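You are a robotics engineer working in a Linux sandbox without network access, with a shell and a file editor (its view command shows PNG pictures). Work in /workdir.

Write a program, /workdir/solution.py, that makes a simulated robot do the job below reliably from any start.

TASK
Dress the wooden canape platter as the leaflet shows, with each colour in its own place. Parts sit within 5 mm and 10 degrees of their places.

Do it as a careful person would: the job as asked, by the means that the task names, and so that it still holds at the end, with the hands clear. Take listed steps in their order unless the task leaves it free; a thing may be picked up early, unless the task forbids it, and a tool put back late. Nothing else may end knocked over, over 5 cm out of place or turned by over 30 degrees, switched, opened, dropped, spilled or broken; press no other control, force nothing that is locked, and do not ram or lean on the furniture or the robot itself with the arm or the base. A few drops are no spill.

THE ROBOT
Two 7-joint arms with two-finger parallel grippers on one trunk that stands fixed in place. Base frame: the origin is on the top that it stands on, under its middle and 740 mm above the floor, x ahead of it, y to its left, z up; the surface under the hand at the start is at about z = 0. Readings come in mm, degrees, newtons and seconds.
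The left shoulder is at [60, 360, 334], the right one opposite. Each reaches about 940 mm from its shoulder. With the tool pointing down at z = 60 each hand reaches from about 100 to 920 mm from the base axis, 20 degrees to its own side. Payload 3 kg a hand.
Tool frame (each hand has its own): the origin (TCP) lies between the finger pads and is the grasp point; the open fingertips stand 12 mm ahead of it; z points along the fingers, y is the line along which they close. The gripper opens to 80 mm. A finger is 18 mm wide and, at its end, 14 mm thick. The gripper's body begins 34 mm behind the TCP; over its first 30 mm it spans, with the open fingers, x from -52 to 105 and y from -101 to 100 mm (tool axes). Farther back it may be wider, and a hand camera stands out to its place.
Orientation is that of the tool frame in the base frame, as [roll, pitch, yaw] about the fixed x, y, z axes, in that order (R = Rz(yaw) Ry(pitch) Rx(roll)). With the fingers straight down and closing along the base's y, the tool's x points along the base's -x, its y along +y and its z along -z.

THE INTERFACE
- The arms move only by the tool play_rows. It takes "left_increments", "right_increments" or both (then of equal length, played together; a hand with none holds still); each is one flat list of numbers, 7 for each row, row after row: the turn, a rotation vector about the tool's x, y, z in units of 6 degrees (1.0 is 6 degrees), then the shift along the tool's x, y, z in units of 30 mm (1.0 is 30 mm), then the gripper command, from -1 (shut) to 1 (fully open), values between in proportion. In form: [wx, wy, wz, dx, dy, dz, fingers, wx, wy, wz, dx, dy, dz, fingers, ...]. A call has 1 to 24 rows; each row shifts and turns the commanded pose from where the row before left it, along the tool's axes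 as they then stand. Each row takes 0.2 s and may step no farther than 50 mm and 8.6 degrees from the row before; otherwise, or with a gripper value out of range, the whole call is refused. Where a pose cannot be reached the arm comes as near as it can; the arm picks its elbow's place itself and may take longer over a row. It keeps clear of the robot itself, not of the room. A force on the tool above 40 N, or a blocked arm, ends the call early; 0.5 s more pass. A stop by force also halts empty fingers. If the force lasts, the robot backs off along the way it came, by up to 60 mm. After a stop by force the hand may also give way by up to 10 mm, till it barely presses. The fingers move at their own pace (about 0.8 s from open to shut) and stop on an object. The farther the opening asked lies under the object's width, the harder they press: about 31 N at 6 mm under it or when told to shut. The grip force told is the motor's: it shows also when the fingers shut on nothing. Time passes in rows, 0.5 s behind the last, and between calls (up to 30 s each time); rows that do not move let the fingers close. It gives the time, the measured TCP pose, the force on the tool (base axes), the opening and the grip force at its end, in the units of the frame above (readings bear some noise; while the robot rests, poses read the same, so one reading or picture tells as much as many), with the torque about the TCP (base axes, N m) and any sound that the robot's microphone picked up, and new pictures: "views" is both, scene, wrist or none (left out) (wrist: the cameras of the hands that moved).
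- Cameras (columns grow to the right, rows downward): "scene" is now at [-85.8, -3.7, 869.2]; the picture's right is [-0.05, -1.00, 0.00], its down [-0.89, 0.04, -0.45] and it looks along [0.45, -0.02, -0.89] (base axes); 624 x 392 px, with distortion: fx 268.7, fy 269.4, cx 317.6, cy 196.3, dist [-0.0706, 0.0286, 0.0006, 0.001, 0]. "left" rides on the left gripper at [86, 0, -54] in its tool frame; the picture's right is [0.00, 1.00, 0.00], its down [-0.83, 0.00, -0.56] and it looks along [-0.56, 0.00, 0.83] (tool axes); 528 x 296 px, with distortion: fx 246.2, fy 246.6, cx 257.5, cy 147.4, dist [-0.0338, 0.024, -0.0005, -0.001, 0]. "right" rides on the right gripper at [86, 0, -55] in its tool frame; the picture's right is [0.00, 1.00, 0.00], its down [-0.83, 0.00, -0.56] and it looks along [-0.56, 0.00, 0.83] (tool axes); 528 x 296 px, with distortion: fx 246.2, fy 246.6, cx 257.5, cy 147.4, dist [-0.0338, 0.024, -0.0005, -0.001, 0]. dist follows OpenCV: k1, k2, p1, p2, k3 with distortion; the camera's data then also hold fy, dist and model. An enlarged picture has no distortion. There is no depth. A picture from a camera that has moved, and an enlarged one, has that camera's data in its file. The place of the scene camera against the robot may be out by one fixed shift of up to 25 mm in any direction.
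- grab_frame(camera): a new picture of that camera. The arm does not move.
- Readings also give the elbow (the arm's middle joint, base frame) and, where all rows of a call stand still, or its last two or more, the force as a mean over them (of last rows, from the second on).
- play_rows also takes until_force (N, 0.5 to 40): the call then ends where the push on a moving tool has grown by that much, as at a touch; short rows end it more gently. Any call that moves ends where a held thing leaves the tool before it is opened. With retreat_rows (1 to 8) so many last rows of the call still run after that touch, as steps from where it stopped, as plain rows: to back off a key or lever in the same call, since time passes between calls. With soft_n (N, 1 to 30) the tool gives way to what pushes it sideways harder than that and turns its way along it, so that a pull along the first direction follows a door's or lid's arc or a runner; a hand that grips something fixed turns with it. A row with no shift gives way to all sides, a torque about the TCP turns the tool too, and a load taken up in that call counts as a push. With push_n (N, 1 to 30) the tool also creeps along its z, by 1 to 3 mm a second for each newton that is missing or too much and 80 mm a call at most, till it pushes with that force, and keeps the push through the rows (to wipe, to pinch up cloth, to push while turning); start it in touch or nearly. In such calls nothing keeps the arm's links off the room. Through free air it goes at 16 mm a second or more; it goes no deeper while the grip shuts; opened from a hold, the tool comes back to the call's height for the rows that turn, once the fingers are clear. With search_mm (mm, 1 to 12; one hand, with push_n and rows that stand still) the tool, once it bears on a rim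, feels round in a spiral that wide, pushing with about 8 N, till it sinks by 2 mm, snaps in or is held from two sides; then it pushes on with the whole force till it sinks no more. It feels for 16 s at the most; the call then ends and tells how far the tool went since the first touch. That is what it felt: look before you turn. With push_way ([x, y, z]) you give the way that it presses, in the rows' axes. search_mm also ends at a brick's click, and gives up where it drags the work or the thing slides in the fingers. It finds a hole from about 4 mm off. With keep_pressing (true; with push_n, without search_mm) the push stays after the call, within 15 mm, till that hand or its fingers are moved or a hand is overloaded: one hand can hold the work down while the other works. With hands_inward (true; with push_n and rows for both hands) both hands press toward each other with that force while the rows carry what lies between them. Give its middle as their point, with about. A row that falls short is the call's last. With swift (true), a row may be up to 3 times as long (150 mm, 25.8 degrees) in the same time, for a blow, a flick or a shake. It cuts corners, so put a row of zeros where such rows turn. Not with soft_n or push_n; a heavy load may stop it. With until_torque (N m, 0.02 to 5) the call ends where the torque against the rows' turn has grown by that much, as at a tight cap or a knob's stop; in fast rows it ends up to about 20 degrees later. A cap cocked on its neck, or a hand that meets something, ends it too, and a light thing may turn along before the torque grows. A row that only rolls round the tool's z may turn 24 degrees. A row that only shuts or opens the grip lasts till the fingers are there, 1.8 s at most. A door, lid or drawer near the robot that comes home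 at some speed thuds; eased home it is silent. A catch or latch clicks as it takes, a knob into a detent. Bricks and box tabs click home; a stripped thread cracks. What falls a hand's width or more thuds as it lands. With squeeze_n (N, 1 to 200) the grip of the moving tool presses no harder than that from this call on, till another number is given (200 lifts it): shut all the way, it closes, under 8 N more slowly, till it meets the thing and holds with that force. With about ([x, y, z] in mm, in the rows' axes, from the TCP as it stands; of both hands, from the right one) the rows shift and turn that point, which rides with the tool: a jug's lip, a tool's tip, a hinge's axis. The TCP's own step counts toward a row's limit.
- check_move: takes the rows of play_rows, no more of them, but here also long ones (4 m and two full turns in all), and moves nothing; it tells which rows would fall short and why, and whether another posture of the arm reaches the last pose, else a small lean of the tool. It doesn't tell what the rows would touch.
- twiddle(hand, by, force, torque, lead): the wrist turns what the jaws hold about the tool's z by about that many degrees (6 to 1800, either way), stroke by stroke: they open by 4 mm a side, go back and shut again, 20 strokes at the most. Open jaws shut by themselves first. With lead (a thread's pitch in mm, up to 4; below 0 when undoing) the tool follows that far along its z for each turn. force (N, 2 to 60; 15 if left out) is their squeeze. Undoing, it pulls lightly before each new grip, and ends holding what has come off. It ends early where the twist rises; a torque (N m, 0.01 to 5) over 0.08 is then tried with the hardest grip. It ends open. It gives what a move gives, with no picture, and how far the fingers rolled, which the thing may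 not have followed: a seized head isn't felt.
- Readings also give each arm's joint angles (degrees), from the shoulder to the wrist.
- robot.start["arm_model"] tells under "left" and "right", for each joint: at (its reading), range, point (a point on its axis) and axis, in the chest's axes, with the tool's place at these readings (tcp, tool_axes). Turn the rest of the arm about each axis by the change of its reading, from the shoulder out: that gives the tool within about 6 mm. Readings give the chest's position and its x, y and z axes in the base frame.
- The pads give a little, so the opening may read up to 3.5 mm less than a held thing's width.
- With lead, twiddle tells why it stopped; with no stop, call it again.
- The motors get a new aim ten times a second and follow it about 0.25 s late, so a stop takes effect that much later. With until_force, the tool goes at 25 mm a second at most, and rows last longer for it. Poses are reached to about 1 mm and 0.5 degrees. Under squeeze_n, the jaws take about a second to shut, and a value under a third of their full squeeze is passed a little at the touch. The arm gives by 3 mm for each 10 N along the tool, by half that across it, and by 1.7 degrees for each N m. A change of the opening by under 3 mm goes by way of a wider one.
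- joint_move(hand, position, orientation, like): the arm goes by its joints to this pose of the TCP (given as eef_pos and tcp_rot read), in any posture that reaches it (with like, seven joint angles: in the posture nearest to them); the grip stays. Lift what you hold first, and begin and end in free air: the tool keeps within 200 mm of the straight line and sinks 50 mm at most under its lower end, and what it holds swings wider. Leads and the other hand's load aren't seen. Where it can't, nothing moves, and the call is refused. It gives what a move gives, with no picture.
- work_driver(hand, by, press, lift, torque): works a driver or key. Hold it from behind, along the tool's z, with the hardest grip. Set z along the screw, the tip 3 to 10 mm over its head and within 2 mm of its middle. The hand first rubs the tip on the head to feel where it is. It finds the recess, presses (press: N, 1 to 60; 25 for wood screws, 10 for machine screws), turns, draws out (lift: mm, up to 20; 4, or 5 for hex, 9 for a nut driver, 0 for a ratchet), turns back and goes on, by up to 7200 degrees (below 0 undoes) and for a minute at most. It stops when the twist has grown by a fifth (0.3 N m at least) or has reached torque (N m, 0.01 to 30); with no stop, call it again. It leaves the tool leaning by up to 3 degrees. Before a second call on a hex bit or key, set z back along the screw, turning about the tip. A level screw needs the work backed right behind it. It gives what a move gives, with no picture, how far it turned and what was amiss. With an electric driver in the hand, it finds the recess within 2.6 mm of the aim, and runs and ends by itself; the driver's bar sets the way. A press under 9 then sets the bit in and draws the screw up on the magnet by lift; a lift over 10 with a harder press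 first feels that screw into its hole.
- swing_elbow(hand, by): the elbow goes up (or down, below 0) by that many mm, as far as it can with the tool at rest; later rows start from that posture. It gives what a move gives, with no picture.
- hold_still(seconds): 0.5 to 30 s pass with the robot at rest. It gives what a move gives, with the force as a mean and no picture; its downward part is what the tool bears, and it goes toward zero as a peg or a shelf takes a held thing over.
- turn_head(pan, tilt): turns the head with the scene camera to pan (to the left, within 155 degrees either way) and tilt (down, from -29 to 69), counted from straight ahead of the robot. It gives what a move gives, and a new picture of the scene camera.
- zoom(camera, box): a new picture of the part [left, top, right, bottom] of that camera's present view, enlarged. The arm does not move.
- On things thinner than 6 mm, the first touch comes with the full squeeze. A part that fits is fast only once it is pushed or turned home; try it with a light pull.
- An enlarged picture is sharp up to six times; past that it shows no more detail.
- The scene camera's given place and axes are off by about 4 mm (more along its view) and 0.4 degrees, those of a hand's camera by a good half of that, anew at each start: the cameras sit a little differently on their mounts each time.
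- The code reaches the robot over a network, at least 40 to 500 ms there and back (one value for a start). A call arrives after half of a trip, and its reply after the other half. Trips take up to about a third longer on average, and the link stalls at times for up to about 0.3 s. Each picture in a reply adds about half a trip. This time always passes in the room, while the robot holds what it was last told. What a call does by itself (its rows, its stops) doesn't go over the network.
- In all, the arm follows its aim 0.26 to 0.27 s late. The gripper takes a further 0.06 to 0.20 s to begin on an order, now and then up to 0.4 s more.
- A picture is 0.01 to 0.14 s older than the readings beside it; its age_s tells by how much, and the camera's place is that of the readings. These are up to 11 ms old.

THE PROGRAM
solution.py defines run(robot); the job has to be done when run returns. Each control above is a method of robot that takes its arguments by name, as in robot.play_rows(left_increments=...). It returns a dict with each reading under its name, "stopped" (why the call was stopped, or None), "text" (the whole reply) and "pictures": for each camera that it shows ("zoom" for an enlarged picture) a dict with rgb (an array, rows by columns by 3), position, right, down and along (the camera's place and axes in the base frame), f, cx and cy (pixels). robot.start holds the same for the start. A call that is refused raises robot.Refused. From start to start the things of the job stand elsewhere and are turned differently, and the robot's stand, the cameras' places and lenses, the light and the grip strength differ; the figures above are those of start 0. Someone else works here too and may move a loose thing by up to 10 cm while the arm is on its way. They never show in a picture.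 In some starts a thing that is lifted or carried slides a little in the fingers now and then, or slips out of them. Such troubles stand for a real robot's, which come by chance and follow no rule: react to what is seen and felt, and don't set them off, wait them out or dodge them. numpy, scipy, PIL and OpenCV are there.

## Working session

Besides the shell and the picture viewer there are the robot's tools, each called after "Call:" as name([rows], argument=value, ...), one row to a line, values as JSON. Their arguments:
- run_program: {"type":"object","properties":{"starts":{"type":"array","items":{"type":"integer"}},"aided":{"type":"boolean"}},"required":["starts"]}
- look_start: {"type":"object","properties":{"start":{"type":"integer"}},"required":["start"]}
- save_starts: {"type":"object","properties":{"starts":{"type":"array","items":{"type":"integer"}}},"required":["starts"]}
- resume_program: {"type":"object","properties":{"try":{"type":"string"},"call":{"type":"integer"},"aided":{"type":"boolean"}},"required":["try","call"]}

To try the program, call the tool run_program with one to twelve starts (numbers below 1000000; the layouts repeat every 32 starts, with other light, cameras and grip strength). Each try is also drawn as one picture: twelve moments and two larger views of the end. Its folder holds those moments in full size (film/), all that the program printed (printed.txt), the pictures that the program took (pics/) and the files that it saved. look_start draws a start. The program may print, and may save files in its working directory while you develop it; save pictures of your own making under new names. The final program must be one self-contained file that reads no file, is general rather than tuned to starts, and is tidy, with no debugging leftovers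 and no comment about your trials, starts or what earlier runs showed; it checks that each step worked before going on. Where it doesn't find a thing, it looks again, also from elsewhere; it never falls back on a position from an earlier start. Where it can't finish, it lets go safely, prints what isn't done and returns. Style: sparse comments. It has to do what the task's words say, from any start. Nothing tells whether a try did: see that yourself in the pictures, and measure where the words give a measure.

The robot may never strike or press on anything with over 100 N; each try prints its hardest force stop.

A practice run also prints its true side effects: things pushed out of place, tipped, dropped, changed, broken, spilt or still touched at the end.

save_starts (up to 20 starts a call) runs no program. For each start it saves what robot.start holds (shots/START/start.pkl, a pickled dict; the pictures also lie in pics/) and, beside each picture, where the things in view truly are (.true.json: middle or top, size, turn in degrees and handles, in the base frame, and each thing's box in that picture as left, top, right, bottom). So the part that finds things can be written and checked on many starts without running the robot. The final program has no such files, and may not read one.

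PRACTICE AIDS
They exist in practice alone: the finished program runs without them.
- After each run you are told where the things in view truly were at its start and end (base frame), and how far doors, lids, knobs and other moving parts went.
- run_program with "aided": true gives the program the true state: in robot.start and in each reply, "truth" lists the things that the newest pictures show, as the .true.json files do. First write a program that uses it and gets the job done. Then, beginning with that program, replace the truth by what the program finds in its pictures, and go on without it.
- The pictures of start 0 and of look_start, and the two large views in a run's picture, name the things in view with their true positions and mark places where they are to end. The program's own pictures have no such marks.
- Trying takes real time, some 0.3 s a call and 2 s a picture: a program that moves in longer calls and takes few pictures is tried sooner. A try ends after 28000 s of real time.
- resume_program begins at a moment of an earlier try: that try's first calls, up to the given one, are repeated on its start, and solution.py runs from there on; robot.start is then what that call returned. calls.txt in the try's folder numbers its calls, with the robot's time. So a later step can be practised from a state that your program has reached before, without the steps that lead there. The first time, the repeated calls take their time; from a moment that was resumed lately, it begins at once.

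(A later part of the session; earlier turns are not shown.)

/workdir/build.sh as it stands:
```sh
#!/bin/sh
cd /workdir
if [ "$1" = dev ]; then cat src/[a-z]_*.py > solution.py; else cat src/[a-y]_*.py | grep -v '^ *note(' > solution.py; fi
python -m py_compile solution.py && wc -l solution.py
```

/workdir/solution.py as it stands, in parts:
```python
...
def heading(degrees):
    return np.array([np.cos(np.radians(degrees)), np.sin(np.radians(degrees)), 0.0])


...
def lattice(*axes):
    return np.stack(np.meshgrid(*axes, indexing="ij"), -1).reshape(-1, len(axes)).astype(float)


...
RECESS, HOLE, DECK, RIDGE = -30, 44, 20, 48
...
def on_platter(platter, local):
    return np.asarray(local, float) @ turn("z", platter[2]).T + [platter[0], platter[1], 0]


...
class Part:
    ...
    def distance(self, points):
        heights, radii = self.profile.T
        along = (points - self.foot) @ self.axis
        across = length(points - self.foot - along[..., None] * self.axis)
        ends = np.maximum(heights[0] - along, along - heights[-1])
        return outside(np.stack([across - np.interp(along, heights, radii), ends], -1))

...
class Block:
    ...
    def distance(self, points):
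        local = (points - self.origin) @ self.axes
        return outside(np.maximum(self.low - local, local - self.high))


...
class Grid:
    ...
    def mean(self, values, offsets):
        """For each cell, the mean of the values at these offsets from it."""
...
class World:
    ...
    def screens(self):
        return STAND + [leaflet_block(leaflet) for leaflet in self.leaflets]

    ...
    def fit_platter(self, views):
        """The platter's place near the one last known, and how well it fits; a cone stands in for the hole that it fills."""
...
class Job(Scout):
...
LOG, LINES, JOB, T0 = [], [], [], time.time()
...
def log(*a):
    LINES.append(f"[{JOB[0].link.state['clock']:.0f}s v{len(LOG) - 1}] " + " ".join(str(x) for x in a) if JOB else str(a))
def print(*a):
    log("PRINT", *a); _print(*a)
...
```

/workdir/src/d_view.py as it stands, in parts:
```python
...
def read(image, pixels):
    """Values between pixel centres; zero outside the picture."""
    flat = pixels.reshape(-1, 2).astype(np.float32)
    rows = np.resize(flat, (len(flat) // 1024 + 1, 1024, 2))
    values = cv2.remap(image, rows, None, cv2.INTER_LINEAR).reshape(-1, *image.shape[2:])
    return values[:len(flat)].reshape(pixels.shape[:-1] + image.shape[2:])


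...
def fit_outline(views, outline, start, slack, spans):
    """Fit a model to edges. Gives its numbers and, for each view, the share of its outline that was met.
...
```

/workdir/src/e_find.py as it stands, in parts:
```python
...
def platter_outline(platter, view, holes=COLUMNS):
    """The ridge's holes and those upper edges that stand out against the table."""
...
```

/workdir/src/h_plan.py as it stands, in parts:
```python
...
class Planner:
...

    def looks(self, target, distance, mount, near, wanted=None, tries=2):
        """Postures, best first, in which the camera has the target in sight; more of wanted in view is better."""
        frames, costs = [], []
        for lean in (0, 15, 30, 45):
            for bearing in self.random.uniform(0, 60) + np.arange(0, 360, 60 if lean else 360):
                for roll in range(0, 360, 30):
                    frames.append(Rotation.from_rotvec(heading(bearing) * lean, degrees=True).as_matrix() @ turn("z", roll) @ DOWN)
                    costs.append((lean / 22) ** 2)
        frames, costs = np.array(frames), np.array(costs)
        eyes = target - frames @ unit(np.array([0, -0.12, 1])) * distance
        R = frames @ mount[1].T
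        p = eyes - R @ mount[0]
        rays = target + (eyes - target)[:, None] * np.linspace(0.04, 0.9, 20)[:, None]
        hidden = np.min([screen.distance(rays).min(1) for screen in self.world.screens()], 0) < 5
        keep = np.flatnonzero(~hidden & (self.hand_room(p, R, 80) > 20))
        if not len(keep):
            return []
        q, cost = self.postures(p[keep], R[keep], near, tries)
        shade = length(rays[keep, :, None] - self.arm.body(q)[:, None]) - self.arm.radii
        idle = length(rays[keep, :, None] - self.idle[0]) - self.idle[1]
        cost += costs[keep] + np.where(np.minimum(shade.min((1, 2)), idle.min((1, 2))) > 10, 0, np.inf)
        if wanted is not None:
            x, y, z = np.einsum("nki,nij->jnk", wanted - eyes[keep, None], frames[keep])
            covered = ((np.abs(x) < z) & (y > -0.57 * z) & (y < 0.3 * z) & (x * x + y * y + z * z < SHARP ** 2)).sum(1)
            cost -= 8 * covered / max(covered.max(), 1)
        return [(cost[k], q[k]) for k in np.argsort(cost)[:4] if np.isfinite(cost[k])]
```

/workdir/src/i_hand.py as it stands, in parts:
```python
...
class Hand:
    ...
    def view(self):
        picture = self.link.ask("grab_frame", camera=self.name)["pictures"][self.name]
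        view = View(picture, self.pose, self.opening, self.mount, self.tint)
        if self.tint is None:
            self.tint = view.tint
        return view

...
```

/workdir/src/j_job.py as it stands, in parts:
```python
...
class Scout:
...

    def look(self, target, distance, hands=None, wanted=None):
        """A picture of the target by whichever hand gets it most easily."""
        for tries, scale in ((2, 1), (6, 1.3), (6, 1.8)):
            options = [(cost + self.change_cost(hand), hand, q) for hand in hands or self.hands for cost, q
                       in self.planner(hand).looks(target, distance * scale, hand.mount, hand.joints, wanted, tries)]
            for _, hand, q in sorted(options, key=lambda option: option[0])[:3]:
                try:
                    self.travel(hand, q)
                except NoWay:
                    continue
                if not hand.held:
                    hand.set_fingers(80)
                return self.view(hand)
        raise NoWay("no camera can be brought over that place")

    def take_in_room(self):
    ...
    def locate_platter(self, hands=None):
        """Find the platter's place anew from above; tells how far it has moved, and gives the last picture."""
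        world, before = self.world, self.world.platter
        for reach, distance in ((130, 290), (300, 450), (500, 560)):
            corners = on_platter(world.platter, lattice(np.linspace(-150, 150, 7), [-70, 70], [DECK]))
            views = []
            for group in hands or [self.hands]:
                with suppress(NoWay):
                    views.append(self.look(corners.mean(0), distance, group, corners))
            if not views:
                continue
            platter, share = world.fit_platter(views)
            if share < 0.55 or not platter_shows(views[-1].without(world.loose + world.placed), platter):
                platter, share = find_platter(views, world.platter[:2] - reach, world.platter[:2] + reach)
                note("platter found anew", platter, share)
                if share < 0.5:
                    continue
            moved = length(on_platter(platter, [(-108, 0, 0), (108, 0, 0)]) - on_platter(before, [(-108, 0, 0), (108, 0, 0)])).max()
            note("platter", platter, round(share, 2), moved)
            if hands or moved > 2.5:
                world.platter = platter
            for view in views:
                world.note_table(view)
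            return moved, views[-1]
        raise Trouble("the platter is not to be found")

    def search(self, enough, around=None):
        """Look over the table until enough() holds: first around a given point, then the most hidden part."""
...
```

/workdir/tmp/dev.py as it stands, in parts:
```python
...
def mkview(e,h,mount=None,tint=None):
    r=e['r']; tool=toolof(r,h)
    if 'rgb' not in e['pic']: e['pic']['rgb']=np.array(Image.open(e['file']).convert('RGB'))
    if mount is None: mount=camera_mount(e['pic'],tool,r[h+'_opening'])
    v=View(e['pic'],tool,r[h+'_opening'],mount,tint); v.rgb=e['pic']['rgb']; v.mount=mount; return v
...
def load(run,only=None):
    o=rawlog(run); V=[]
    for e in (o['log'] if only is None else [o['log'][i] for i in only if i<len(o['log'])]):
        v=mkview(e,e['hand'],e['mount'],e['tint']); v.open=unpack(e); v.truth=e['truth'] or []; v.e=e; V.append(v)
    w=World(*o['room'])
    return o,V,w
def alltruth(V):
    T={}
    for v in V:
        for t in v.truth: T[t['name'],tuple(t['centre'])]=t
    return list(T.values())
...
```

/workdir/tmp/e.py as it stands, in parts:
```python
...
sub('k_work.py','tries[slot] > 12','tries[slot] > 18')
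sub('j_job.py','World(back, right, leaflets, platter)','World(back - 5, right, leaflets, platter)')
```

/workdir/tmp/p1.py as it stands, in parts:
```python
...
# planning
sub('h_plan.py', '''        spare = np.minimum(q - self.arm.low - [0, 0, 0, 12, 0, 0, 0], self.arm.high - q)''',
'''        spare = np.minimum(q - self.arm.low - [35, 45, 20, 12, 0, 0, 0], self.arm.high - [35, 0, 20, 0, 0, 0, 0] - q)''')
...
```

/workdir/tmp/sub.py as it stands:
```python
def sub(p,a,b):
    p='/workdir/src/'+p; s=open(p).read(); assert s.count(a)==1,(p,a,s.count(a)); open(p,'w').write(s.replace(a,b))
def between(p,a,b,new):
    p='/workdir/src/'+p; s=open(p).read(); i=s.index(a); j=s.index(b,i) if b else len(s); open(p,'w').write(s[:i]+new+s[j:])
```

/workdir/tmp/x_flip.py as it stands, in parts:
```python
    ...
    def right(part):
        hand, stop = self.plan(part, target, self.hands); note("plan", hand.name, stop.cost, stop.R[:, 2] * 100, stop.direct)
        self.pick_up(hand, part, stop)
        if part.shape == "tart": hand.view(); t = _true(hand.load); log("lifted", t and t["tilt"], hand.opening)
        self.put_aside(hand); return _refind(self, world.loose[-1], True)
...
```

View /workdir/runs/033_start329/film.png

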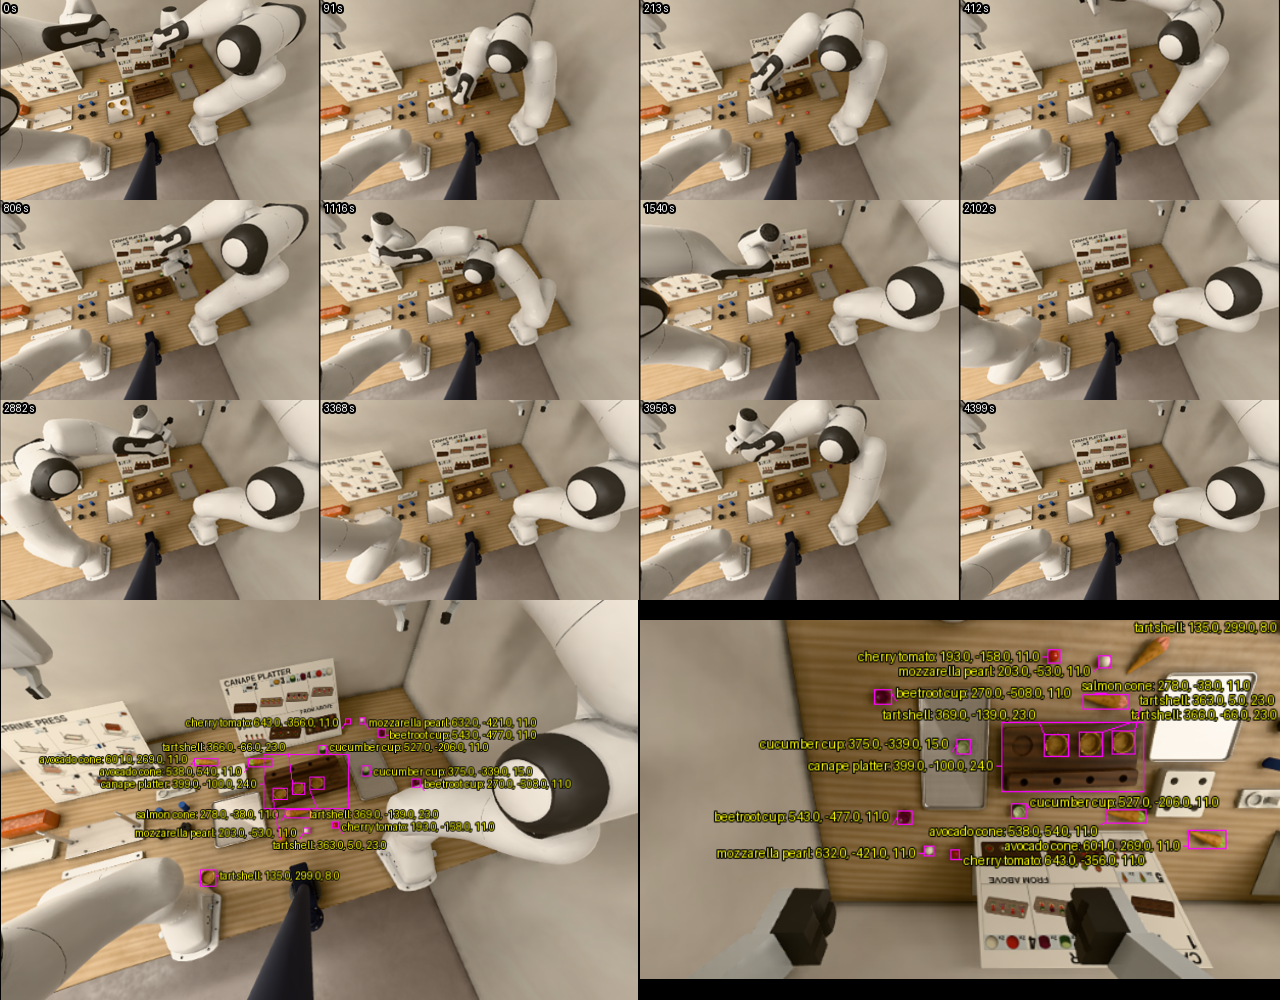

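```bash
cd /workdir; python - <<'E'
import sys; sys.path.insert(0,'tmp')
from sub import *
sub('h_plan.py','''    def looks(self, target, distance, mount, near, wanted=None, tries=2):
        """Postures, best first, in which the camera has the target in sight; more of wanted in view is better."""
''','''    def looks(self, target, distance, mount, near, tries, wanted=None, right=np.zeros(3)):
        """Postures, best first, in which the camera has the target in sight.

        It is better to have more of wanted in view, and the picture's right side toward right.
        """
''')
sub('h_plan.py','''        frames, costs = np.array(frames), np.array(costs)
''','''        frames = np.array(frames)
        costs = costs - 6 * frames[:, :, 0] @ right
''')
sub('h_plan.py','''        hidden = np.min([screen.distance(rays).min(1) for screen in self.world.screens()], 0) < 5
''','''        hidden = np.any([screen.distance(rays).min(1) < min(screen.distance(target), 5) for screen in self.world.screens()], 0)
''')
sub('j_job.py','def look(self, target, distance, hands=None, wanted=None):','def look(self, target, distance, hands=None, **wishes):')
sub('j_job.py','hand.mount, hand.joints, wanted, tries)]','hand.mount, hand.joints, tries, **wishes)]')
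sub('j_job.py','distance, group, corners))','distance, group, wanted=corners))')
E
cat > tmp/x_cal.py <<'E'

def _cal(self):
    self.take_in_room(); self.locate_platter([[hand] for hand in self.hands]); world = self.world
    corners = on_platter(world.platter, lattice(np.linspace(-150, 150, 7), [-70, 70], [DECK]))
    for hand in self.hands[::-1]:
        for a, d in ((0, 290), (90, 290), (180, 290), (270, 290), (200, 200)):
            with suppress(Trouble):
                v = self.look(corners.mean(0), d, [hand], right=3 * heading(world.platter[2] + a))
                log("cal", hand.name, a, v.axes[:, 0], v.axes[:, 2], *world.fit_platter([v]))
    log([(t["centre"], t["yaw"]) for e in LOG for t in e["truth"] or [] if "platter" in t["name"]][-1:])
Job.dress = _cal
Job.leave = lambda self: None
E
./build.sh dev; cat tmp/x_cal.py >> solution.py; cat tmp/dev.py tmp/w.py; grep -n "" runs/033_start329/calls.txt | sed -n 95,112p | cut -c1-150
python - <<'E'
import re,glob,numpy as np
M={}
for f in glob.glob('/workdir/runs/033*/log.txt'):
    last=None
    for l in open(f):
        m=re.search(r'\] (held|hover) (\w+)',l)
        if m: last=m.groups()
        m=re.search(r'lowered \[(.*?)\] (\w+)',l)
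        if m and last:
            k={'beetroot':'cup','cucumber':'cup','tomato':'ball','mozzarella':'ball','salmon':'cone','avocado':'cone'}.get(last[1],last[1])
            M.setdefault((last[0],k,m.group(2)),[]).append([float(x) for x in m.group(1).split()]); last=None
for k in sorted(M):
    a=np.array(M[k]); lat=np.hypot(a[:,0],a[:,1]); print(k,len(a),'lat',np.percentile(lat,[50,90,100]).round(1),'z',np.percentile(a[:,2],[0,10,50,90,100]).round(1))
E
```

```text
1915 solution.py
import glob, pickle, sys, time, json
exec(compile(''.join(open(_f).read() for _f in sorted(glob.glob('/workdir/src/[a-y]_*.py'))),'/workdir/solution.py','exec'))
from PIL import Image
np.set_printoptions(precision=2,suppress=True,linewidth=200)
def toolof(r,h): return (np.array(r[h+'_eef_pos']),Rotation.from_euler('xyz',r[h+'_tcp_rot'],degrees=True).as_matrix())
def mkview(e,h,mount=None,tint=None):
    r=e['r']; tool=toolof(r,h)
    if 'rgb' not in e['pic']: e['pic']['rgb']=np.array(Image.open(e['file']).convert('RGB'))
    if mount is None: mount=camera_mount(e['pic'],tool,r[h+'_opening'])
    v=View(e['pic'],tool,r[h+'_opening'],mount,tint); v.rgb=e['pic']['rgb']; v.mount=mount; return v
def sheet(ims,cols,name='/workdir/tmp/g.png'):
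    h=max(i.shape[0] for i in ims); w=max(i.shape[1] for i in ims); W=np.zeros((h*((len(ims)+cols-1)//cols),w*cols,3),np.uint8)
    for k,i in enumerate(ims): W[h*(k//cols):h*(k//cols)+i.shape[0],w*(k%cols):w*(k%cols)+i.shape[1]]=i if i.ndim==3 else i[...,None]
    Image.fromarray(W).save(name)
def dots(im,v,pieces,sc=1,col=(0,255,255),off=(0,0)):
    for P,T,I,k in pieces:
        for p,t in zip(v.project(P),T):
            if t.any() and abs(p).max()<5000: cv2.circle(im,(int((p[0]+.5-off[0])*sc),int((p[1]+.5-off[1])*sc)),1,col,-1)
def text(im,s,at=(3,12),col=(0,255,255)): cv2.putText(im,str(s),(int(at[0]),int(at[1])),cv2.FONT_HERSHEY_SIMPLEX,0.4,col,1)
KIND={'tart shell':'tart','beetroot cup':'beetroot','cucumber cup':'cucumber','mozzarella pearl':'mozzarella','cherry tomato':'tomato','salmon cone':'salmon','avocado cone':'avocado'}
def rawlog(run):
    o=pickle.load(open(f'/workdir/runs/{run}/out.pkl','rb'))
    fs=sorted([f for f in glob.glob(f'/workdir/runs/{run}/pics/*.png') if 'zoom' not in f],key=lambda f:int(f.split('/')[-1].split('_')[0]))
    for e,f in zip(o['log'][::-1],fs[::-1]): e['file']=f
    return o
def load(run,only=None):
    o=rawlog(run); V=[]
    for e in (o['log'] if only is None else [o['log'][i] for i in only if i<len(o['log'])]):
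        v=mkview(e,e['hand'],e['mount'],e['tint']); v.open=unpack(e); v.truth=e['truth'] or []; v.e=e; V.append(v)
    w=World(*o['room'])
    return o,V,w
def alltruth(V):
    T={}
    for v in V:
        for t in v.truth: T[t['name'],tuple(t['centre'])]=t
    return list(T.values())
def crop(v,c,half=60,size=150):
    p=v.project(np.array(c,float)); r=half*246/length(v.position-c); sc=size/(2*r)
    M=np.array([[sc,0,(0.5-(p[0]-r))*sc-.5],[0,sc,(0.5-(p[1]-r))*sc-.5]]); 
    return cv2.warpAffine(v.rgb,M,(size,size),flags=cv2.INTER_CUBIC),sc,(p[0]-r,p[1]-r)
def truepart(t):
    k=KIND[t['name']]; c=np.array(t['centre'],float); ax=UP.copy()
    if SHAPE[k]=='cone' and t['tilt']>20: ax=np.sin(np.radians(t['tilt']))*heading(t['yaw'])+np.cos(np.radians(t['tilt']))*UP
    p=Part(k,c,ax); p.foot=c-ax*p.profile[-1,0]/2; return p
def hullmask(v,p,lo=-1,hi=100,shrink=0):
    pr=p.profile; hs=np.unique(np.clip(np.r_[pr[:,0],lo,hi],max(lo,pr[0,0]),min(hi,pr[-1,0]))); rs=np.interp(hs,*pr.T)
    P=np.vstack([ring(24)*r+h*UP for h,r in zip(hs,rs)])@swing(UP,p.axis).T+p.foot
    m=np.zeros(v.open.shape,np.uint8)
    if ((P-v.position)@v.axes[:,2]).min()>30: cv2.fillConvexPoly(m,cv2.convexHull((v.project(P)*8).round().astype(np.int32)),1,shift=3)
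    if shrink>0: m=cv2.erode(m,np.ones((2*shrink+1,)*2,np.uint8))
    if shrink<0: m=cv2.dilate(m,np.ones((-2*shrink+1,)*2,np.uint8))
    return (m>0)&(v.open>0)
def note(*a): pass
def unpack(e): return (e['open'] if e['open'].ndim==2 else np.unpackbits(e['open']).reshape(296,528)).astype(np.float32)
exec(open('/workdir/tmp/dev.py').read())
ST=pickle.load(open('/workdir/shots/0/start.pkl','rb')); ARM={h:Arm(ST,h) for h in('left','right')}
def world_of(run):
    o=rawlog(run); w=World(*o['room']); w.wood,w.from_tray,w.from_clutter=o['wood'],o['trays'],o['clutter']
    if w.from_clutter.min()>-2.5: w.from_tray,w.from_clutter=w.grid.distance(w.from_tray<=0),w.grid.distance(w.from_clutter<=0)
    return o,w
def handler(w,h): return Handler(w,ARM[h],ARM['left' if h=='right' else 'right'],PARKED)
95:95 227.2 s joint_move
96:96 230.3 s play_rows
97:97 230.4 s grab_frame
98:98 233.8 s joint_move
99:99 236.3 s joint_move
100:100 237.5 s play_rows
101:101 237.6 s grab_frame
102:102 243.1 s joint_move
103:103 245.8 s joint_move
104:104 245.9 s grab_frame
105:105 250.3 s joint_move
106:106 251.9 s joint_move
107:107 252.0 s grab_frame
108:108 257.1 s joint_move
109:109 258.7 s joint_move
110:110 258.8 s grab_frame
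111:111 263.9 s joint_move
112:112 266.1 s joint_move
('held', 'ball', 'False') 22 lat [0.5 1.1 1.4] z [-0.2 -0.1  0.8  1.3  1.8]
('held', 'ball', 'True') 22 lat [0.6 1.3 2. ] z [0.2 0.7 1.4 2.  2.3]
('held', 'cone', 'False') 26 lat [0.5 1.2 1.4] z [-1.  -0.3  0.3  1.2  1.4]
('held', 'cone', 'True') 19 lat [0.6 1.1 1.3] z [-0.6 -0.4  0.7  1.8 24.1]
('held', 'cup', 'False') 34 lat [0.6 1.  1.7] z [-0.4 -0.2  0.2  1.1  1.4]
('held', 'cup', 'True') 10 lat [0.9 1.1 1.5] z [-0.4  0.2  0.7  1.1  1.1]
('held', 'tart', 'False') 44 lat [0.6 1.2 1.8] z [-1.1 -0.6 -0.   1.   1.7]
('held', 'tart', 'True') 3 lat [0.7 1.4 1.6] z [-0.3 -0.3 -0.1  0.3  0.4]
('hover', 'ball', 'False') 44 lat [0.6 1.5 1.8] z [-1.2 -0.8 -0.   0.7  1. ]
('hover', 'ball', 'True') 1 lat [0.7 0.7 0.7] z [4.2 4.2 4.2 4.2 4.2]
('hover', 'cone', 'False') 51 lat [0.7 1.5 2.4] z [-1.3 -0.9  0.   0.9  1.5]
('hover', 'cone', 'True') 25 lat [0.6 1.2 1.5] z [ 0.3  0.7  7.3 13.9 20.7]
('hover', 'cup', 'False') 44 lat [0.6 1.1 1.3] z [-1.5 -0.7 -0.   0.6  1. ]
('hover', 'tart', 'False') 49 lat [0.6 1.  1.8] z [-1.3 -1.1 -0.1  0.7  1. ]
```

Call:
run_program(starts=[351,330,341,344,336,327], aided=true)

```text
start 351: the program ran to its end; ended at 66 s after 44 calls; force stops 0; side effects: none; picture: runs/034_start351/film.png
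truly, at the start (base frame, mm): canape platter middle [273.0, -158.0, 24.0], turned 0.0 degrees; tart shell middle [597.0, 265.0, 8.0], turned 177.0 degrees; beetroot cup middle [299.0, -28.0, 11.0], turned -148.0 degrees; mozzarella pearl middle [327.0, -526.0, 11.0], turned 131.0 degrees; salmon cone middle [413.0, -11.0, 11.0], turned 49.0 degrees; tart shell middle [531.0, -49.0, 8.0], turned 42.0 degrees; cucumber cup middle [380.0, -300.0, 15.0], turned -109.0 degrees; avocado cone middle [319.0, 206.0, 16.0], turned 128.0 degrees; tart shell middle [229.0, 281.0, 8.0], turned -29.0 degrees; beetroot cup middle [481.0, -194.0, 11.0], turned -86.0 degrees; mozzarella pearl middle [207.0, -319.0, 11.0], turned 135.0 degrees; avocado cone middle [675.0, 177.0, 11.0], turned 29.0 degrees; tart shell middle [255.0, 148.0, 12.0], turned 134.0 degrees; cucumber cup middle [551.0, -352.0, 11.0], turned 3.0 degrees; cherry tomato middle [481.0, -252.0, 11.0], turned -5.0 degrees; salmon cone middle [557.0, -184.0, 11.0], turned -180.0 degrees
truly, at the end (base frame, mm): canape platter middle [273.0, -158.0, 24.0], turned 0.0 degrees; tart shell middle [597.0, 265.0, 8.0], turned 177.0 degrees; beetroot cup middle [299.0, -28.0, 11.0], turned -148.0 degrees; mozzarella pearl middle [327.0, -526.0, 11.0], turned 131.0 degrees; salmon cone middle [413.0, -11.0, 11.0], turned 49.0 degrees; tart shell middle [531.0, -49.0, 8.0], turned 42.0 degrees; cucumber cup middle [380.0, -300.0, 15.0], turned -109.0 degrees; cherry tomato middle [180.0, -370.0, 11.0], turned 96.0 degrees; avocado cone middle [319.0, 206.0, 16.0], turned 128.0 degrees; tart shell middle [229.0, 281.0, 8.0], turned -29.0 degrees; beetroot cup middle [481.0, -194.0, 11.0], turned -86.0 degrees;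 mozzarella pearl middle [207.0, -319.0, 11.0], turned 135.0 degrees; avocado cone middle [675.0, 177.0, 11.0], turned 29.0 degrees; tart shell middle [255.0, 148.0, 12.0], turned 134.0 degrees; cucumber cup middle [551.0, -352.0, 11.0], turned 3.0 degrees; cherry tomato middle [481.0, -252.0, 11.0], turned -5.0 degrees
Not done: the platter lacks tart, tart, tart, tart, beetroot, cucumber, beetroot, cucumber, mozzarella, tomato, mozzarella, tomato, salmon, avocado, avocado, salmon.

start 330: the program ran to its end; ended at 59 s after 42 calls; force stops 0; side effects: none; picture: runs/034_start330/film.png
truly, at the start (base frame, mm): canape platter middle [386.0, 7.0, 24.0], turned -90.0 degrees; tart shell middle [247.0, 95.0, 8.0], turned -123.0 degrees; beetroot cup middle [283.0, -307.0, 15.0], turned 41.0 degrees; mozzarella pearl middle [373.0, -431.0, 11.0], turned -28.0 degrees; salmon cone middle [648.0, 280.0, 11.0], turned 134.0 degrees; tart shell middle [149.0, 215.0, 8.0], turned 29.0 degrees; cucumber cup middle [253.0, -104.0, 11.0], turned -98.0 degrees; cherry tomato middle [185.0, -202.0, 11.0], turned 15.0 degrees; avocado cone middle [550.0, 382.0, 11.0], turned 163.0 degrees; tart shell middle [437.0, 373.0, 8.0], turned -2.0 degrees; beetroot cup middle [239.0, 5.0, 11.0], turned -158.0 degrees; mozzarella pearl middle [368.0, -374.0, 11.0], turned 23.0 degrees; avocado cone middle [547.0, 180.0, 11.0], turned -46.0 degrees; tart shell middle [515.0, 68.0, 8.0], turned -98.0 degrees; cucumber cup middle [335.0, -203.0, 15.0], turned 40.0 degrees; cherry tomato middle [458.0, -414.0, 11.0], turned 82.0 degrees
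truly, at the end (base frame, mm): canape platter middle [386.0, 7.0, 24.0], turned -90.0 degrees; tart shell middle [247.0, 95.0, 8.0], turned -123.0 degrees; beetroot cup middle [283.0, -307.0, 15.0], turned 41.0 degrees; mozzarella pearl middle [373.0, -431.0, 11.0], turned -28.0 degrees; salmon cone middle [648.0, 280.0, 11.0], turned 134.0 degrees; tart shell middle [149.0, 215.0, 8.0], turned 29.0 degrees; cucumber cup middle [253.0, -104.0, 11.0], turned -98.0 degrees; cherry tomato middle [185.0, -202.0, 11.0], turned 15.0 degrees; avocado cone middle [550.0, 382.0, 11.0], turned 163.0 degrees; tart shell middle [437.0, 373.0, 8.0], turned -2.0 degrees; beetroot cup middle [239.0, 5.0, 11.0], turned -158.0 degrees; mozzarella pearl middle [368.0, -374.0, 11.0], turned 23.0 degrees; avocado cone middle [547.0, 180.0, 11.0], turned -46.0 degrees; tart shell middle [515.0, 68.0, 8.0], turned -98.0 degrees; cucumber cup middle [335.0, -203.0, 15.0], turned 40.0 degrees; cherry tomato middle [458.0, -414.0, 11.0], turned 82.0 degrees
Not done: the platter lacks tart, tart, tart, tart, beetroot, cucumber, beetroot, cucumber, mozzarella, tomato, mozzarella, tomato, salmon, avocado, avocado, salmon.

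start 341: the program ran to its end; ended at 65 s after 43 calls; force stops 0; side effects: none; picture: runs/034_start341/film.png
truly, at the start (base frame, mm): canape platter middle [390.0, 0.0, 24.0], turned -90.0 degrees; tart shell middle [98.0, 78.0, 8.0], turned -22.0 degrees; beetroot cup middle [222.0, -164.0, 11.0], turned 86.0 degrees; mozzarella pearl middle [270.0, -41.0, 11.0], turned 60.0 degrees; salmon cone middle [686.0, 309.0, 11.0], turned -69.0 degrees; tart shell middle [381.0, 256.0, 12.0], turned 100.0 degrees; cucumber cup middle [296.0, -291.0, 15.0], turned -164.0 degrees; cherry tomato middle [193.0, -336.0, 11.0], turned 165.0 degrees; avocado cone middle [272.0, 131.0, 11.0], turned -99.0 degrees; tart shell middle [195.0, 5.0, 8.0], turned -22.0 degrees; beetroot cup middle [244.0, -241.0, 11.0], turned 29.0 degrees; mozzarella pearl middle [367.0, -286.0, 15.0], turned 92.0 degrees; avocado cone middle [472.0, 343.0, 11.0], turned -134.0 degrees; tart shell middle [508.0, 125.0, 8.0], turned 133.0 degrees; cucumber cup middle [281.0, 66.0, 11.0], turned -137.0 degrees; cherry tomato middle [532.0, -402.0, 11.0], turned -20.0 degrees
truly, at the end (base frame, mm): canape platter middle [390.0, 0.0, 24.0], turned -90.0 degrees; tart shell middle [98.0, 78.0, 8.0], turned -22.0 degrees; beetroot cup middle [222.0, -164.0, 11.0], turned 86.0 degrees; mozzarella pearl middle [270.0, -41.0, 11.0], turned 60.0 degrees; salmon cone middle [686.0, 309.0, 11.0], turned -69.0 degrees; tart shell middle [381.0, 256.0, 12.0], turned 100.0 degrees; cucumber cup middle [296.0, -291.0, 15.0], turned -164.0 degrees; cherry tomato middle [193.0, -336.0, 11.0], turned 165.0 degrees; avocado cone middle [272.0, 131.0, 11.0], turned -99.0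 degrees; tart shell middle [195.0, 5.0, 8.0], turned -22.0 degrees; beetroot cup middle [244.0, -241.0, 11.0], turned 29.0 degrees; mozzarella pearl middle [367.0, -286.0, 15.0], turned 92.0 degrees; avocado cone middle [472.0, 343.0, 11.0], turned -134.0 degrees; tart shell middle [508.0, 125.0, 8.0], turned 133.0 degrees; cucumber cup middle [281.0, 66.0, 11.0], turned -137.0 degrees; cherry tomato middle [532.0, -402.0, 11.0], turned -20.0 degrees
Not done: the platter lacks tart, tart, tart, tart, beetroot, cucumber, beetroot, cucumber, mozzarella, tomato, mozzarella, tomato, salmon, avocado, avocado, salmon.

start 344: the program ran to its end; ended at 69 s after 40 calls; force stops 0; side effects: none; picture: runs/034_start344/film.png
truly, at the start (base frame, mm): canape platter middle [263.0, -6.0, 24.0], turned 166.0 degrees; tart shell middle [277.0, 399.0, 8.0], turned -172.0 degrees; beetroot cup middle [487.0, -272.0, 15.0], turned -24.0 degrees; mozzarella pearl middle [340.0, -413.0, 11.0], turned 137.0 degrees; salmon cone middle [489.0, 175.0, 11.0], turned 82.0 degrees; tart shell middle [293.0, 261.0, 12.0], turned -155.0 degrees; cucumber cup middle [651.0, -298.0, 11.0], turned -171.0 degrees; cherry tomato middle [514.0, -117.0, 11.0], turned -131.0 degrees; avocado cone middle [491.0, 86.0, 11.0], turned 34.0 degrees; tart shell middle [145.0, 211.0, 8.0], turned 120.0 degrees; beetroot cup middle [411.0, -275.0, 15.0], turned -111.0 degrees; mozzarella pearl middle [275.0, -377.0, 11.0], turned 34.0 degrees; avocado cone middle [531.0, -9.0, 11.0], turned -15.0 degrees; tart shell middle [413.0, 152.0, 8.0], turned -178.0 degrees; cucumber cup middle [436.0, -383.0, 11.0], turned 36.0 degrees; cherry tomato middle [203.0, -259.0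, 11.0], turned 98.0 degrees
truly, at the end (base frame, mm): canape platter middle [263.0, -6.0, 24.0], turned 166.0 degrees; beetroot cup middle [487.0, -272.0, 15.0], turned -24.0 degrees; mozzarella pearl middle [340.0, -413.0, 11.0], turned 137.0 degrees; salmon cone middle [489.0, 175.0, 11.0], turned 82.0 degrees; tart shell middle [293.0, 261.0, 12.0], turned -155.0 degrees; cucumber cup middle [651.0, -298.0, 11.0], turned -171.0 degrees; cherry tomato middle [514.0, -117.0, 11.0], turned -131.0 degrees; avocado cone middle [491.0, 86.0, 11.0], turned 34.0 degrees; tart shell middle [145.0, 211.0, 8.0], turned 120.0 degrees; beetroot cup middle [411.0, -275.0, 15.0], turned -111.0 degrees; mozzarella pearl middle [275.0, -377.0, 11.0], turned 34.0 degrees; avocado cone middle [531.0, -9.0, 11.0], turned -15.0 degrees; tart shell middle [413.0, 152.0, 8.0], turned -178.0 degrees; cucumber cup middle [436.0, -383.0, 11.0], turned 36.0 degrees; cherry tomato middle [203.0, -259.0, 11.0], turned 98.0 degrees; salmon cone middle [438.0, 410.0, 11.0], turned 1.0 degrees
Not done: the platter lacks tart, tart, tart, tart, beetroot, cucumber, beetroot, cucumber, mozzarella, tomato, mozzarella, tomato, salmon, avocado, avocado, salmon.

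start 336: the program ran to its end; ended at 64 s after 42 calls; force stops 0; side effects: none; picture: runs/034_start336/film.png
truly, at the start (base frame, mm): canape platter middle [390.0, -100.0, 24.0], turned -90.0 degrees; tart shell middle [105.0, -3.0, 8.0], turned -117.0 degrees; beetroot cup middle [338.0, -386.0, 15.0], turned 112.0 degrees; mozzarella pearl middle [268.0, -101.0, 11.0], turned -37.0 degrees; salmon cone middle [656.0, 120.0, 11.0], turned 173.0 degrees; tart shell middle [420.0, 298.0, 8.0], turned 174.0 degrees; cucumber cup middle [512.0, -67.0, 11.0], turned -66.0 degrees; cherry tomato middle [283.0, -194.0, 11.0], turned 33.0 degrees; avocado cone middle [553.0, 248.0, 11.0], turned 92.0 degrees; tart shell middle [285.0, 232.0, 12.0], turned 23.0 degrees; beetroot cup middle [399.0, -462.0, 11.0], turned 115.0 degrees; mozzarella pearl middle [516.0, -129.0, 11.0], turned -151.0 degrees; avocado cone middle [438.0, 221.0, 16.0], turned 114.0 degrees; tart shell middle [244.0, -34.0, 8.0], turned -75.0 degrees; cucumber cup middle [189.0, -211.0, 11.0], turned -22.0 degrees; cherry tomato middle [505.0, -220.0, 11.0], turned 176.0 degrees
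truly, at the end (base frame, mm): canape platter middle [390.0, -100.0, 24.0], turned -90.0 degrees; tart shell middle [105.0, -3.0, 8.0], turned -117.0 degrees; beetroot cup middle [338.0, -386.0, 15.0], turned 112.0 degrees; mozzarella pearl middle [268.0, -101.0, 11.0], turned -37.0 degrees; salmon cone middle [656.0, 120.0, 11.0], turned 173.0 degrees; tart shell middle [420.0, 298.0, 8.0], turned 174.0 degrees; cucumber cup middle [512.0, -67.0, 11.0], turned -66.0 degrees; cherry tomato middle [283.0, -194.0, 11.0], turned 33.0 degrees; avocado cone middle [553.0, 248.0, 11.0], turned 92.0 degrees; tart shell middle [285.0, 232.0, 12.0], turned 23.0 degrees; beetroot cup middle [399.0, -462.0, 11.0], turned 115.0 degrees; mozzarella pearl middle [516.0, -129.0, 11.0], turned -151.0 degrees; avocado cone middle [438.0, 221.0, 16.0], turned 114.0 degrees; tart shell middle [244.0, -34.0, 8.0], turned -75.0 degrees; cucumber cup middle [189.0, -211.0, 11.0], turned -22.0 degrees; cherry tomato middle [505.0, -220.0, 11.0], turned 176.0 degrees
Not done: the platter lacks tart, tart, tart, tart, beetroot, cucumber, beetroot, cucumber, mozzarella, tomato, mozzarella, tomato, salmon, avocado, avocado, salmon.

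start 327: the program ran to its end; ended at 75 s after 42 calls; force stops 0; side effects: none; picture: runs/034_start327/film.png
truly, at the start (base frame, mm): canape platter middle [368.0, -78.0, 24.0], turned 150.0 degrees; tart shell middle [493.0, 318.0, 8.0], turned 145.0 degrees; beetroot cup middle [450.0, -256.0, 15.0], turned -11.0 degrees; mozzarella pearl middle [382.0, -470.0, 11.0], turned -20.0 degrees; salmon cone middle [387.0, 105.0, 11.0], turned -67.0 degrees; tart shell middle [321.0, 178.0, 12.0], turned 105.0 degrees; cucumber cup middle [495.0, -439.0, 11.0], turned -119.0 degrees; cherry tomato middle [179.0, -365.0, 11.0], turned 39.0 degrees; avocado cone middle [590.0, 276.0, 11.0], turned -158.0 degrees; tart shell middle [235.0, 306.0, 12.0], turned -45.0 degrees; beetroot cup middle [619.0, -289.0, 11.0], turned -145.0 degrees; mozzarella pearl middle [404.0, -416.0, 11.0], turned 126.0 degrees; avocado cone middle [468.0, 113.0, 11.0], turned -52.0 degrees; tart shell middle [321.0, 292.0, 12.0], turned 145.0 degrees; cucumber cup middle [143.0, -232.0, 11.0], turned 134.0 degrees; cherry tomato middle [480.0, -340.0, 15.0], turned 90.0 degrees
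truly, at the end (base frame, mm): canape platter middle [368.0, -78.0, 24.0], turned 150.0 degrees; tart shell middle [493.0, 318.0, 8.0], turned 145.0 degrees; mozzarella pearl middle [382.0, -470.0, 11.0], turned -20.0 degrees; salmon cone middle [387.0, 105.0, 11.0], turned -67.0 degrees; tart shell middle [321.0, 178.0, 12.0], turned 105.0 degrees; cucumber cup middle [495.0, -439.0, 11.0], turned -119.0 degrees; cherry tomato middle [179.0, -365.0, 11.0], turned 39.0 degrees; avocado cone middle [590.0, 276.0, 11.0], turned -158.0 degrees; tart shell middle [235.0, 306.0, 12.0], turned -45.0 degrees; beetroot cup middle [619.0, -289.0, 11.0], turned -145.0 degrees; mozzarella pearl middle [404.0, -416.0, 11.0], turned 126.0 degrees; avocado cone middle [468.0, 113.0, 11.0], turned -52.0 degrees; tart shell middle [321.0, 292.0, 12.0], turned 145.0 degrees; cucumber cup middle [143.0, -232.0, 11.0], turned 134.0 degrees; cherry tomato middle [480.0, -340.0, 15.0], turned 90.0 degrees; salmon cone middle [463.0, 168.0, 49.0], turned 90.0 degrees
Not done: the platter lacks tart, tart, tart, tart, beetroot, cucumber, beetroot, cucumber, mozzarella, tomato, mozzarella, tomato, salmon, avocado, avocado, salmon.
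```

```bash
cd /workdir; cat > tmp/t40.py <<'E'
exec(open('/workdir/tmp/dev.py').read())
def aim_outline(numbers, view):
    p, R = view.tool
    T = R @ Rotation.from_rotvec(numbers[3:6], degrees=True).as_matrix() @ R.T
    (points, tangents, inward, kind), = platter_outline(numbers[:3], view)
    return [((points - p) @ T + p, tangents, (inward - p) @ T + p, kind)]
for s in (351,330,341,344,336,327):
    o,V,w=load(f'034_start{s}')
    t=[t for t in alltruth(V) if 'platter' in t['name']][-1]; T=np.r_[t['centre'][:2],t['yaw']]; print('==',s,T)
    def err(p): d=p[:3]-T; d[2]=(d[2]+180)%360-180; return d.round(1)
    for h in ('left','right'):
        vs=[v for v in V[4:] if v.e['hand']==h]
        print(h,'raw ',*[err(w.fit_platter([v])[0]) for v in vs])
        for idx in ([0,2],[1,3]):
            x,sh=fit_outline([vs[i] for i in idx],aim_outline,np.r_[w.platter,0,0,0],[5,5,2,.25,.25,.25],[5,3,2])
            E=Rotation.from_rotvec(x[3:],degrees=True).as_matrix(); m=vs[0].mount; m2=(E@m[0],E@m[1]); out=[]
            for v in vs:
                u=mkview(v.e,h,m2,v.e['tint']); u.open=v.open; out.append(err(w.fit_platter([u])[0]))
            print('     cal ',*out,'| joint',err(x),x[3:].round(2))
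E
python tmp/t40.py
```

```text
== 351 [ 273. -158.    0.]
left raw  [-0.2  1.3  0.5] [-2.1  0.4  0.2] [-0.6 -0.9  0.4] [ 1.1 -0.1  0.5] [-0.1 -0.4  0.4]
     cal  [-0.4  0.2  0.4] [-1.   0.2  0.3] [-0.4  0.1  0.4] [0.  0.  0.4] [-0.4  0.1  0.3] | joint [-0.4  0.2  0.4] [ 0.04 -0.3   0.02]
     cal  [-0.5 -0.1  0.5] [-0.5  0.1  0.4] [-0.4  0.5  0.4] [-0.4  0.1  0.4] [-0.4  0.3  0.4] | joint [-0.5  0.1  0.4] [ 0.06 -0.41 -0.01]
right raw  [-0.2  2.3  0.3] [-2.4 -0.1  0.6] [-0.2 -1.6  0.5] [1.8 0.5 0.5] [ 0.5 -0.3  0.6]
     cal  [-0.3  0.3  0.5] [-0.5 -0.3  0.7] [-0.2  0.   0.4] [-0.1  0.3  0.4] [-0.2  0.4  0.5] | joint [-0.2  0.2  0.5] [-0.01 -0.5   0.  ]
     cal  [0.1 0.2 0.5] [-0.5  0.   0.7] [-0.6  0.1  0.4] [-0.1  0.   0.4] [-0.5  0.3  0.5] | joint [-0.3 -0.   0.7] [-0.07 -0.51 -0.04]
== 330 [386.   7. -90.]
left raw  [ 0.6  0.9 -0.1] [-0.5  0.7 -0. ] [-0.1 -0.1 -0.1] [ 0.9  0.  -0. ] [-0.1  0.3 -0.1]
     cal  [ 0.3  0.4 -0.1] [-0.1  0.5 -0.1] [ 0.2  0.3 -0.1] [ 0.4  0.3 -0.1] [-0.2  0.7 -0.2] | joint [ 0.2  0.4 -0.1] [-0.13 -0.09 -0.02]
     cal  [ 0.3  0.2 -0.1] [ 0.2  0.5 -0.1] [ 0.2  0.5 -0.1] [ 0.2  0.3 -0.1] [-0.2  0.8 -0.2] | joint [ 0.2  0.4 -0.1] [-0.19 -0.08 -0.05]
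right raw  [0.9 0.5 0. ] [-0.2  1.3  0. ] [-0.3  0.3  0.1] [ 0.6 -0.1  0.1] [-0.3  0.1 -0. ]
     cal  [ 0.3  0.5 -0. ] [-0.2  0.8 -0. ] [0.2 0.4 0. ] [0.5 0.4 0.1] [-0.1  0.3 -0.1] | joint [0.3 0.5 0. ] [-0.02 -0.15  0.02]
     cal  [ 0.3  0.1 -0. ] [ 0.2  0.8 -0. ] [0.3 0.8 0. ] [0.2 0.5 0.1] [-0.2  0.5 -0.1] | joint [0.2 0.6 0. ] [-0.11 -0.17 -0.02]
== 341 [390.   0. -90.]
left raw  [ 0.5  0.4 -0.1] [-0.6  0.7  0.1] [-0.8 -0.6 -0.2] [ 0.7 -1.3  0.1] [-0.2 -0.2 -0.1]
     cal  [-0.1 -0.1 -0.1] [-0.1  0.2 -0. ] [-0.2 -0.1 -0.3] [ 0.2 -0.7  0.1] [-0.1  0.3 -0.2] | joint [-0.2 -0.1 -0.2] [-0.13 -0.17 -0.01]
     cal  [-0.4 -0.3 -0.1] [ 0.  -0.1 -0. ] [ 0.1  0.1 -0.3] [ 0.  -0.4  0.1] [-0.   0.4 -0.2] | joint [ 0.  -0.3  0. ] [-0.17 -0.25 -0.04]
right raw  [0.6 1.6 0.1] [-1.4  0.4  0.2] [-0.5 -0.7 -0. ] [ 2.  -0.7  0.2] [-0.2 -1.1  0.2]
     cal  [0.1 0.5 0.1] [-0.4 -0.1  0. ] [ 0.   0.4 -0.2] [ 1.  -0.1  0.1] [-0.2 -0.4  0. ] | joint [ 0.1  0.4 -0.1] [-0.27 -0.15 -0.02]
     cal  [ 0.2 -0.3  0.1] [ 0.3 -0.  -0. ] [ 0.   1.2 -0.2] [ 0.3 -0.2  0.1] [-0.4 -0.  -0. ] | joint [ 0.3 -0.1  0. ] [-0.45 -0.13 -0.1 ]
== 344 [263.  -6. 166.]
left raw  [ 0.7 -0.2 -0.2] [ 0.7  1.3 -0.4] [-0.6  1.1 -0.2] [-0.8 -0.6 -0.2] [-0.4  1.  -0.4]
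     cal  [ 0.3  0.5 -0.2] [ 0.3  0.7 -0.4] [ 0.2  0.6 -0.3] [-0.1 -0.2 -0.2] [ 0.1  0.8 -0.5] | joint [ 0.2  0.6 -0.2] [-0.17 -0.12 -0.05]
     cal  [-0.2  0.7 -0.2] [ 0.3  0.2 -0.4] [ 0.7  0.6 -0.3] [ 0.1  0.1 -0.3] [ 0.4  0.7 -0.5] | joint [ 0.2  0.2 -0.3] [-0.27 -0.12 -0.09]
right raw  [-0.5 -1.2 -0.2] [ 1.7 -0.4 -0.2] [ 0.7  2.  -0.2] [-1.5 -0.3 -0.3] [-1.   1.  -0.3]
     cal  [ 0.1  0.4 -0.2] [ 0.1  0.2 -0.2] [ 0.1  0.5 -0.2] [ 0.1 -0.1 -0.4] [-0.3  0.4 -0.5] | joint [ 0.1  0.4 -0.2] [-0.09 -0.46  0.02]
     cal  [-0.1  0.4 -0.2] [ 0.1  0.  -0.2] [ 0.3  0.5 -0.2] [ 0.   0.1 -0.4] [-0.3  0.5 -0.5] | joint [ 0.1  0.  -0.3] [-0.11 -0.44 -0.02]
== 336 [ 390. -100.  -90.]
left raw  [0.  1.1 0.3] [-1.   0.4  0.4] [ 0.1 -1.4  0.4] [ 1.1 -0.3  0.4] [ 0.  -0.4  0.2]
     cal  [ 0.1 -0.1  0.2] [0.1 0.5 0.3] [ 0.  -0.2  0.2] [-0.  -0.3  0.2] [-0.4  0.2  0. ] | joint [ 0.1 -0.1  0.2] [-0.3   0.01 -0.03]
     cal  [-0.2  0.   0.3] [-0.   0.2  0.3] [ 0.3 -0.3  0.3] [0.  0.1 0.3] [-0.2  0.2  0. ] | joint [0.  0.1 0.3] [-0.27 -0.08 -0.06]
right raw  [1.6 0.8 0. ] [-0.7  1.5  0.1] [-1.9 -0.8 -0. ] [ 0.8 -2.1  0.2] [-0.4 -0.8  0.2]
     cal  [-0.1 -0.1  0.1] [ 0.1 -0.1  0. ] [-0.2 -0.1 -0. ] [-0.  -0.3  0.1] [ 0.1  0.3 -0. ] | joint [-0.2 -0.1  0. ] [-0.21 -0.49 -0.08]
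     cal  [-0.  0.  0.] [ 0.  -0.1  0. ] [-0.3 -0.1 -0.1] [ 0.1 -0.3  0.1] [ 0.1  0.2 -0. ] | joint [ 0.  -0.2  0.1] [-0.2  -0.48 -0.05]
== 327 [368. -78. 150.]
left raw  [ 0.1 -1.  -0.4] [ 1.3 -0.1 -0.6] [-0.1  1.6 -0.4] [-1.4  0.  -0.4] [-0.9  0.7 -0.4]
     cal  [-0.   0.3 -0.4] [ 0.  -0.1 -0.6] [-0.   0.4 -0.4] [-0.1  0.  -0.5] [-0.3  0.1 -0.5] | joint [-0.   0.3 -0.4] [-0.16 -0.3  -0.03]
     cal  [ 0.   0.3 -0.4] [ 0.  -0.  -0.6] [-0.1  0.4 -0.4] [-0.1 -0.  -0.5] [-0.3  0.1 -0.5] | joint [-0.1 -0.  -0.5] [-0.15 -0.3  -0.05]
right raw  [ 0.4 -0.2 -0.6] [ 0.5 -0.1 -0.3] [ 0.4  0.1 -0.6] [-0.  -0.1 -0.5] [ 0.2  0.4 -0.7]
     cal  [ 0.4 -0.  -0.6] [ 0.4 -0.1 -0.3] [ 0.4  0.  -0.6] [ 0.1 -0.1 -0.5] [ 0.3  0.4 -0.8] | joint [ 0.4 -0.  -0.6] [-0.03 -0.03  0.01]
     cal  [ 0.4  0.1 -0.6] [ 0.2 -0.1 -0.3] [ 0.4 -0.1 -0.6] [ 0.2 -0.1 -0.5] [ 0.4  0.3 -0.8] | joint [ 0.2 -0.1 -0.4] [-0.04 -0.06  0.  ]
```

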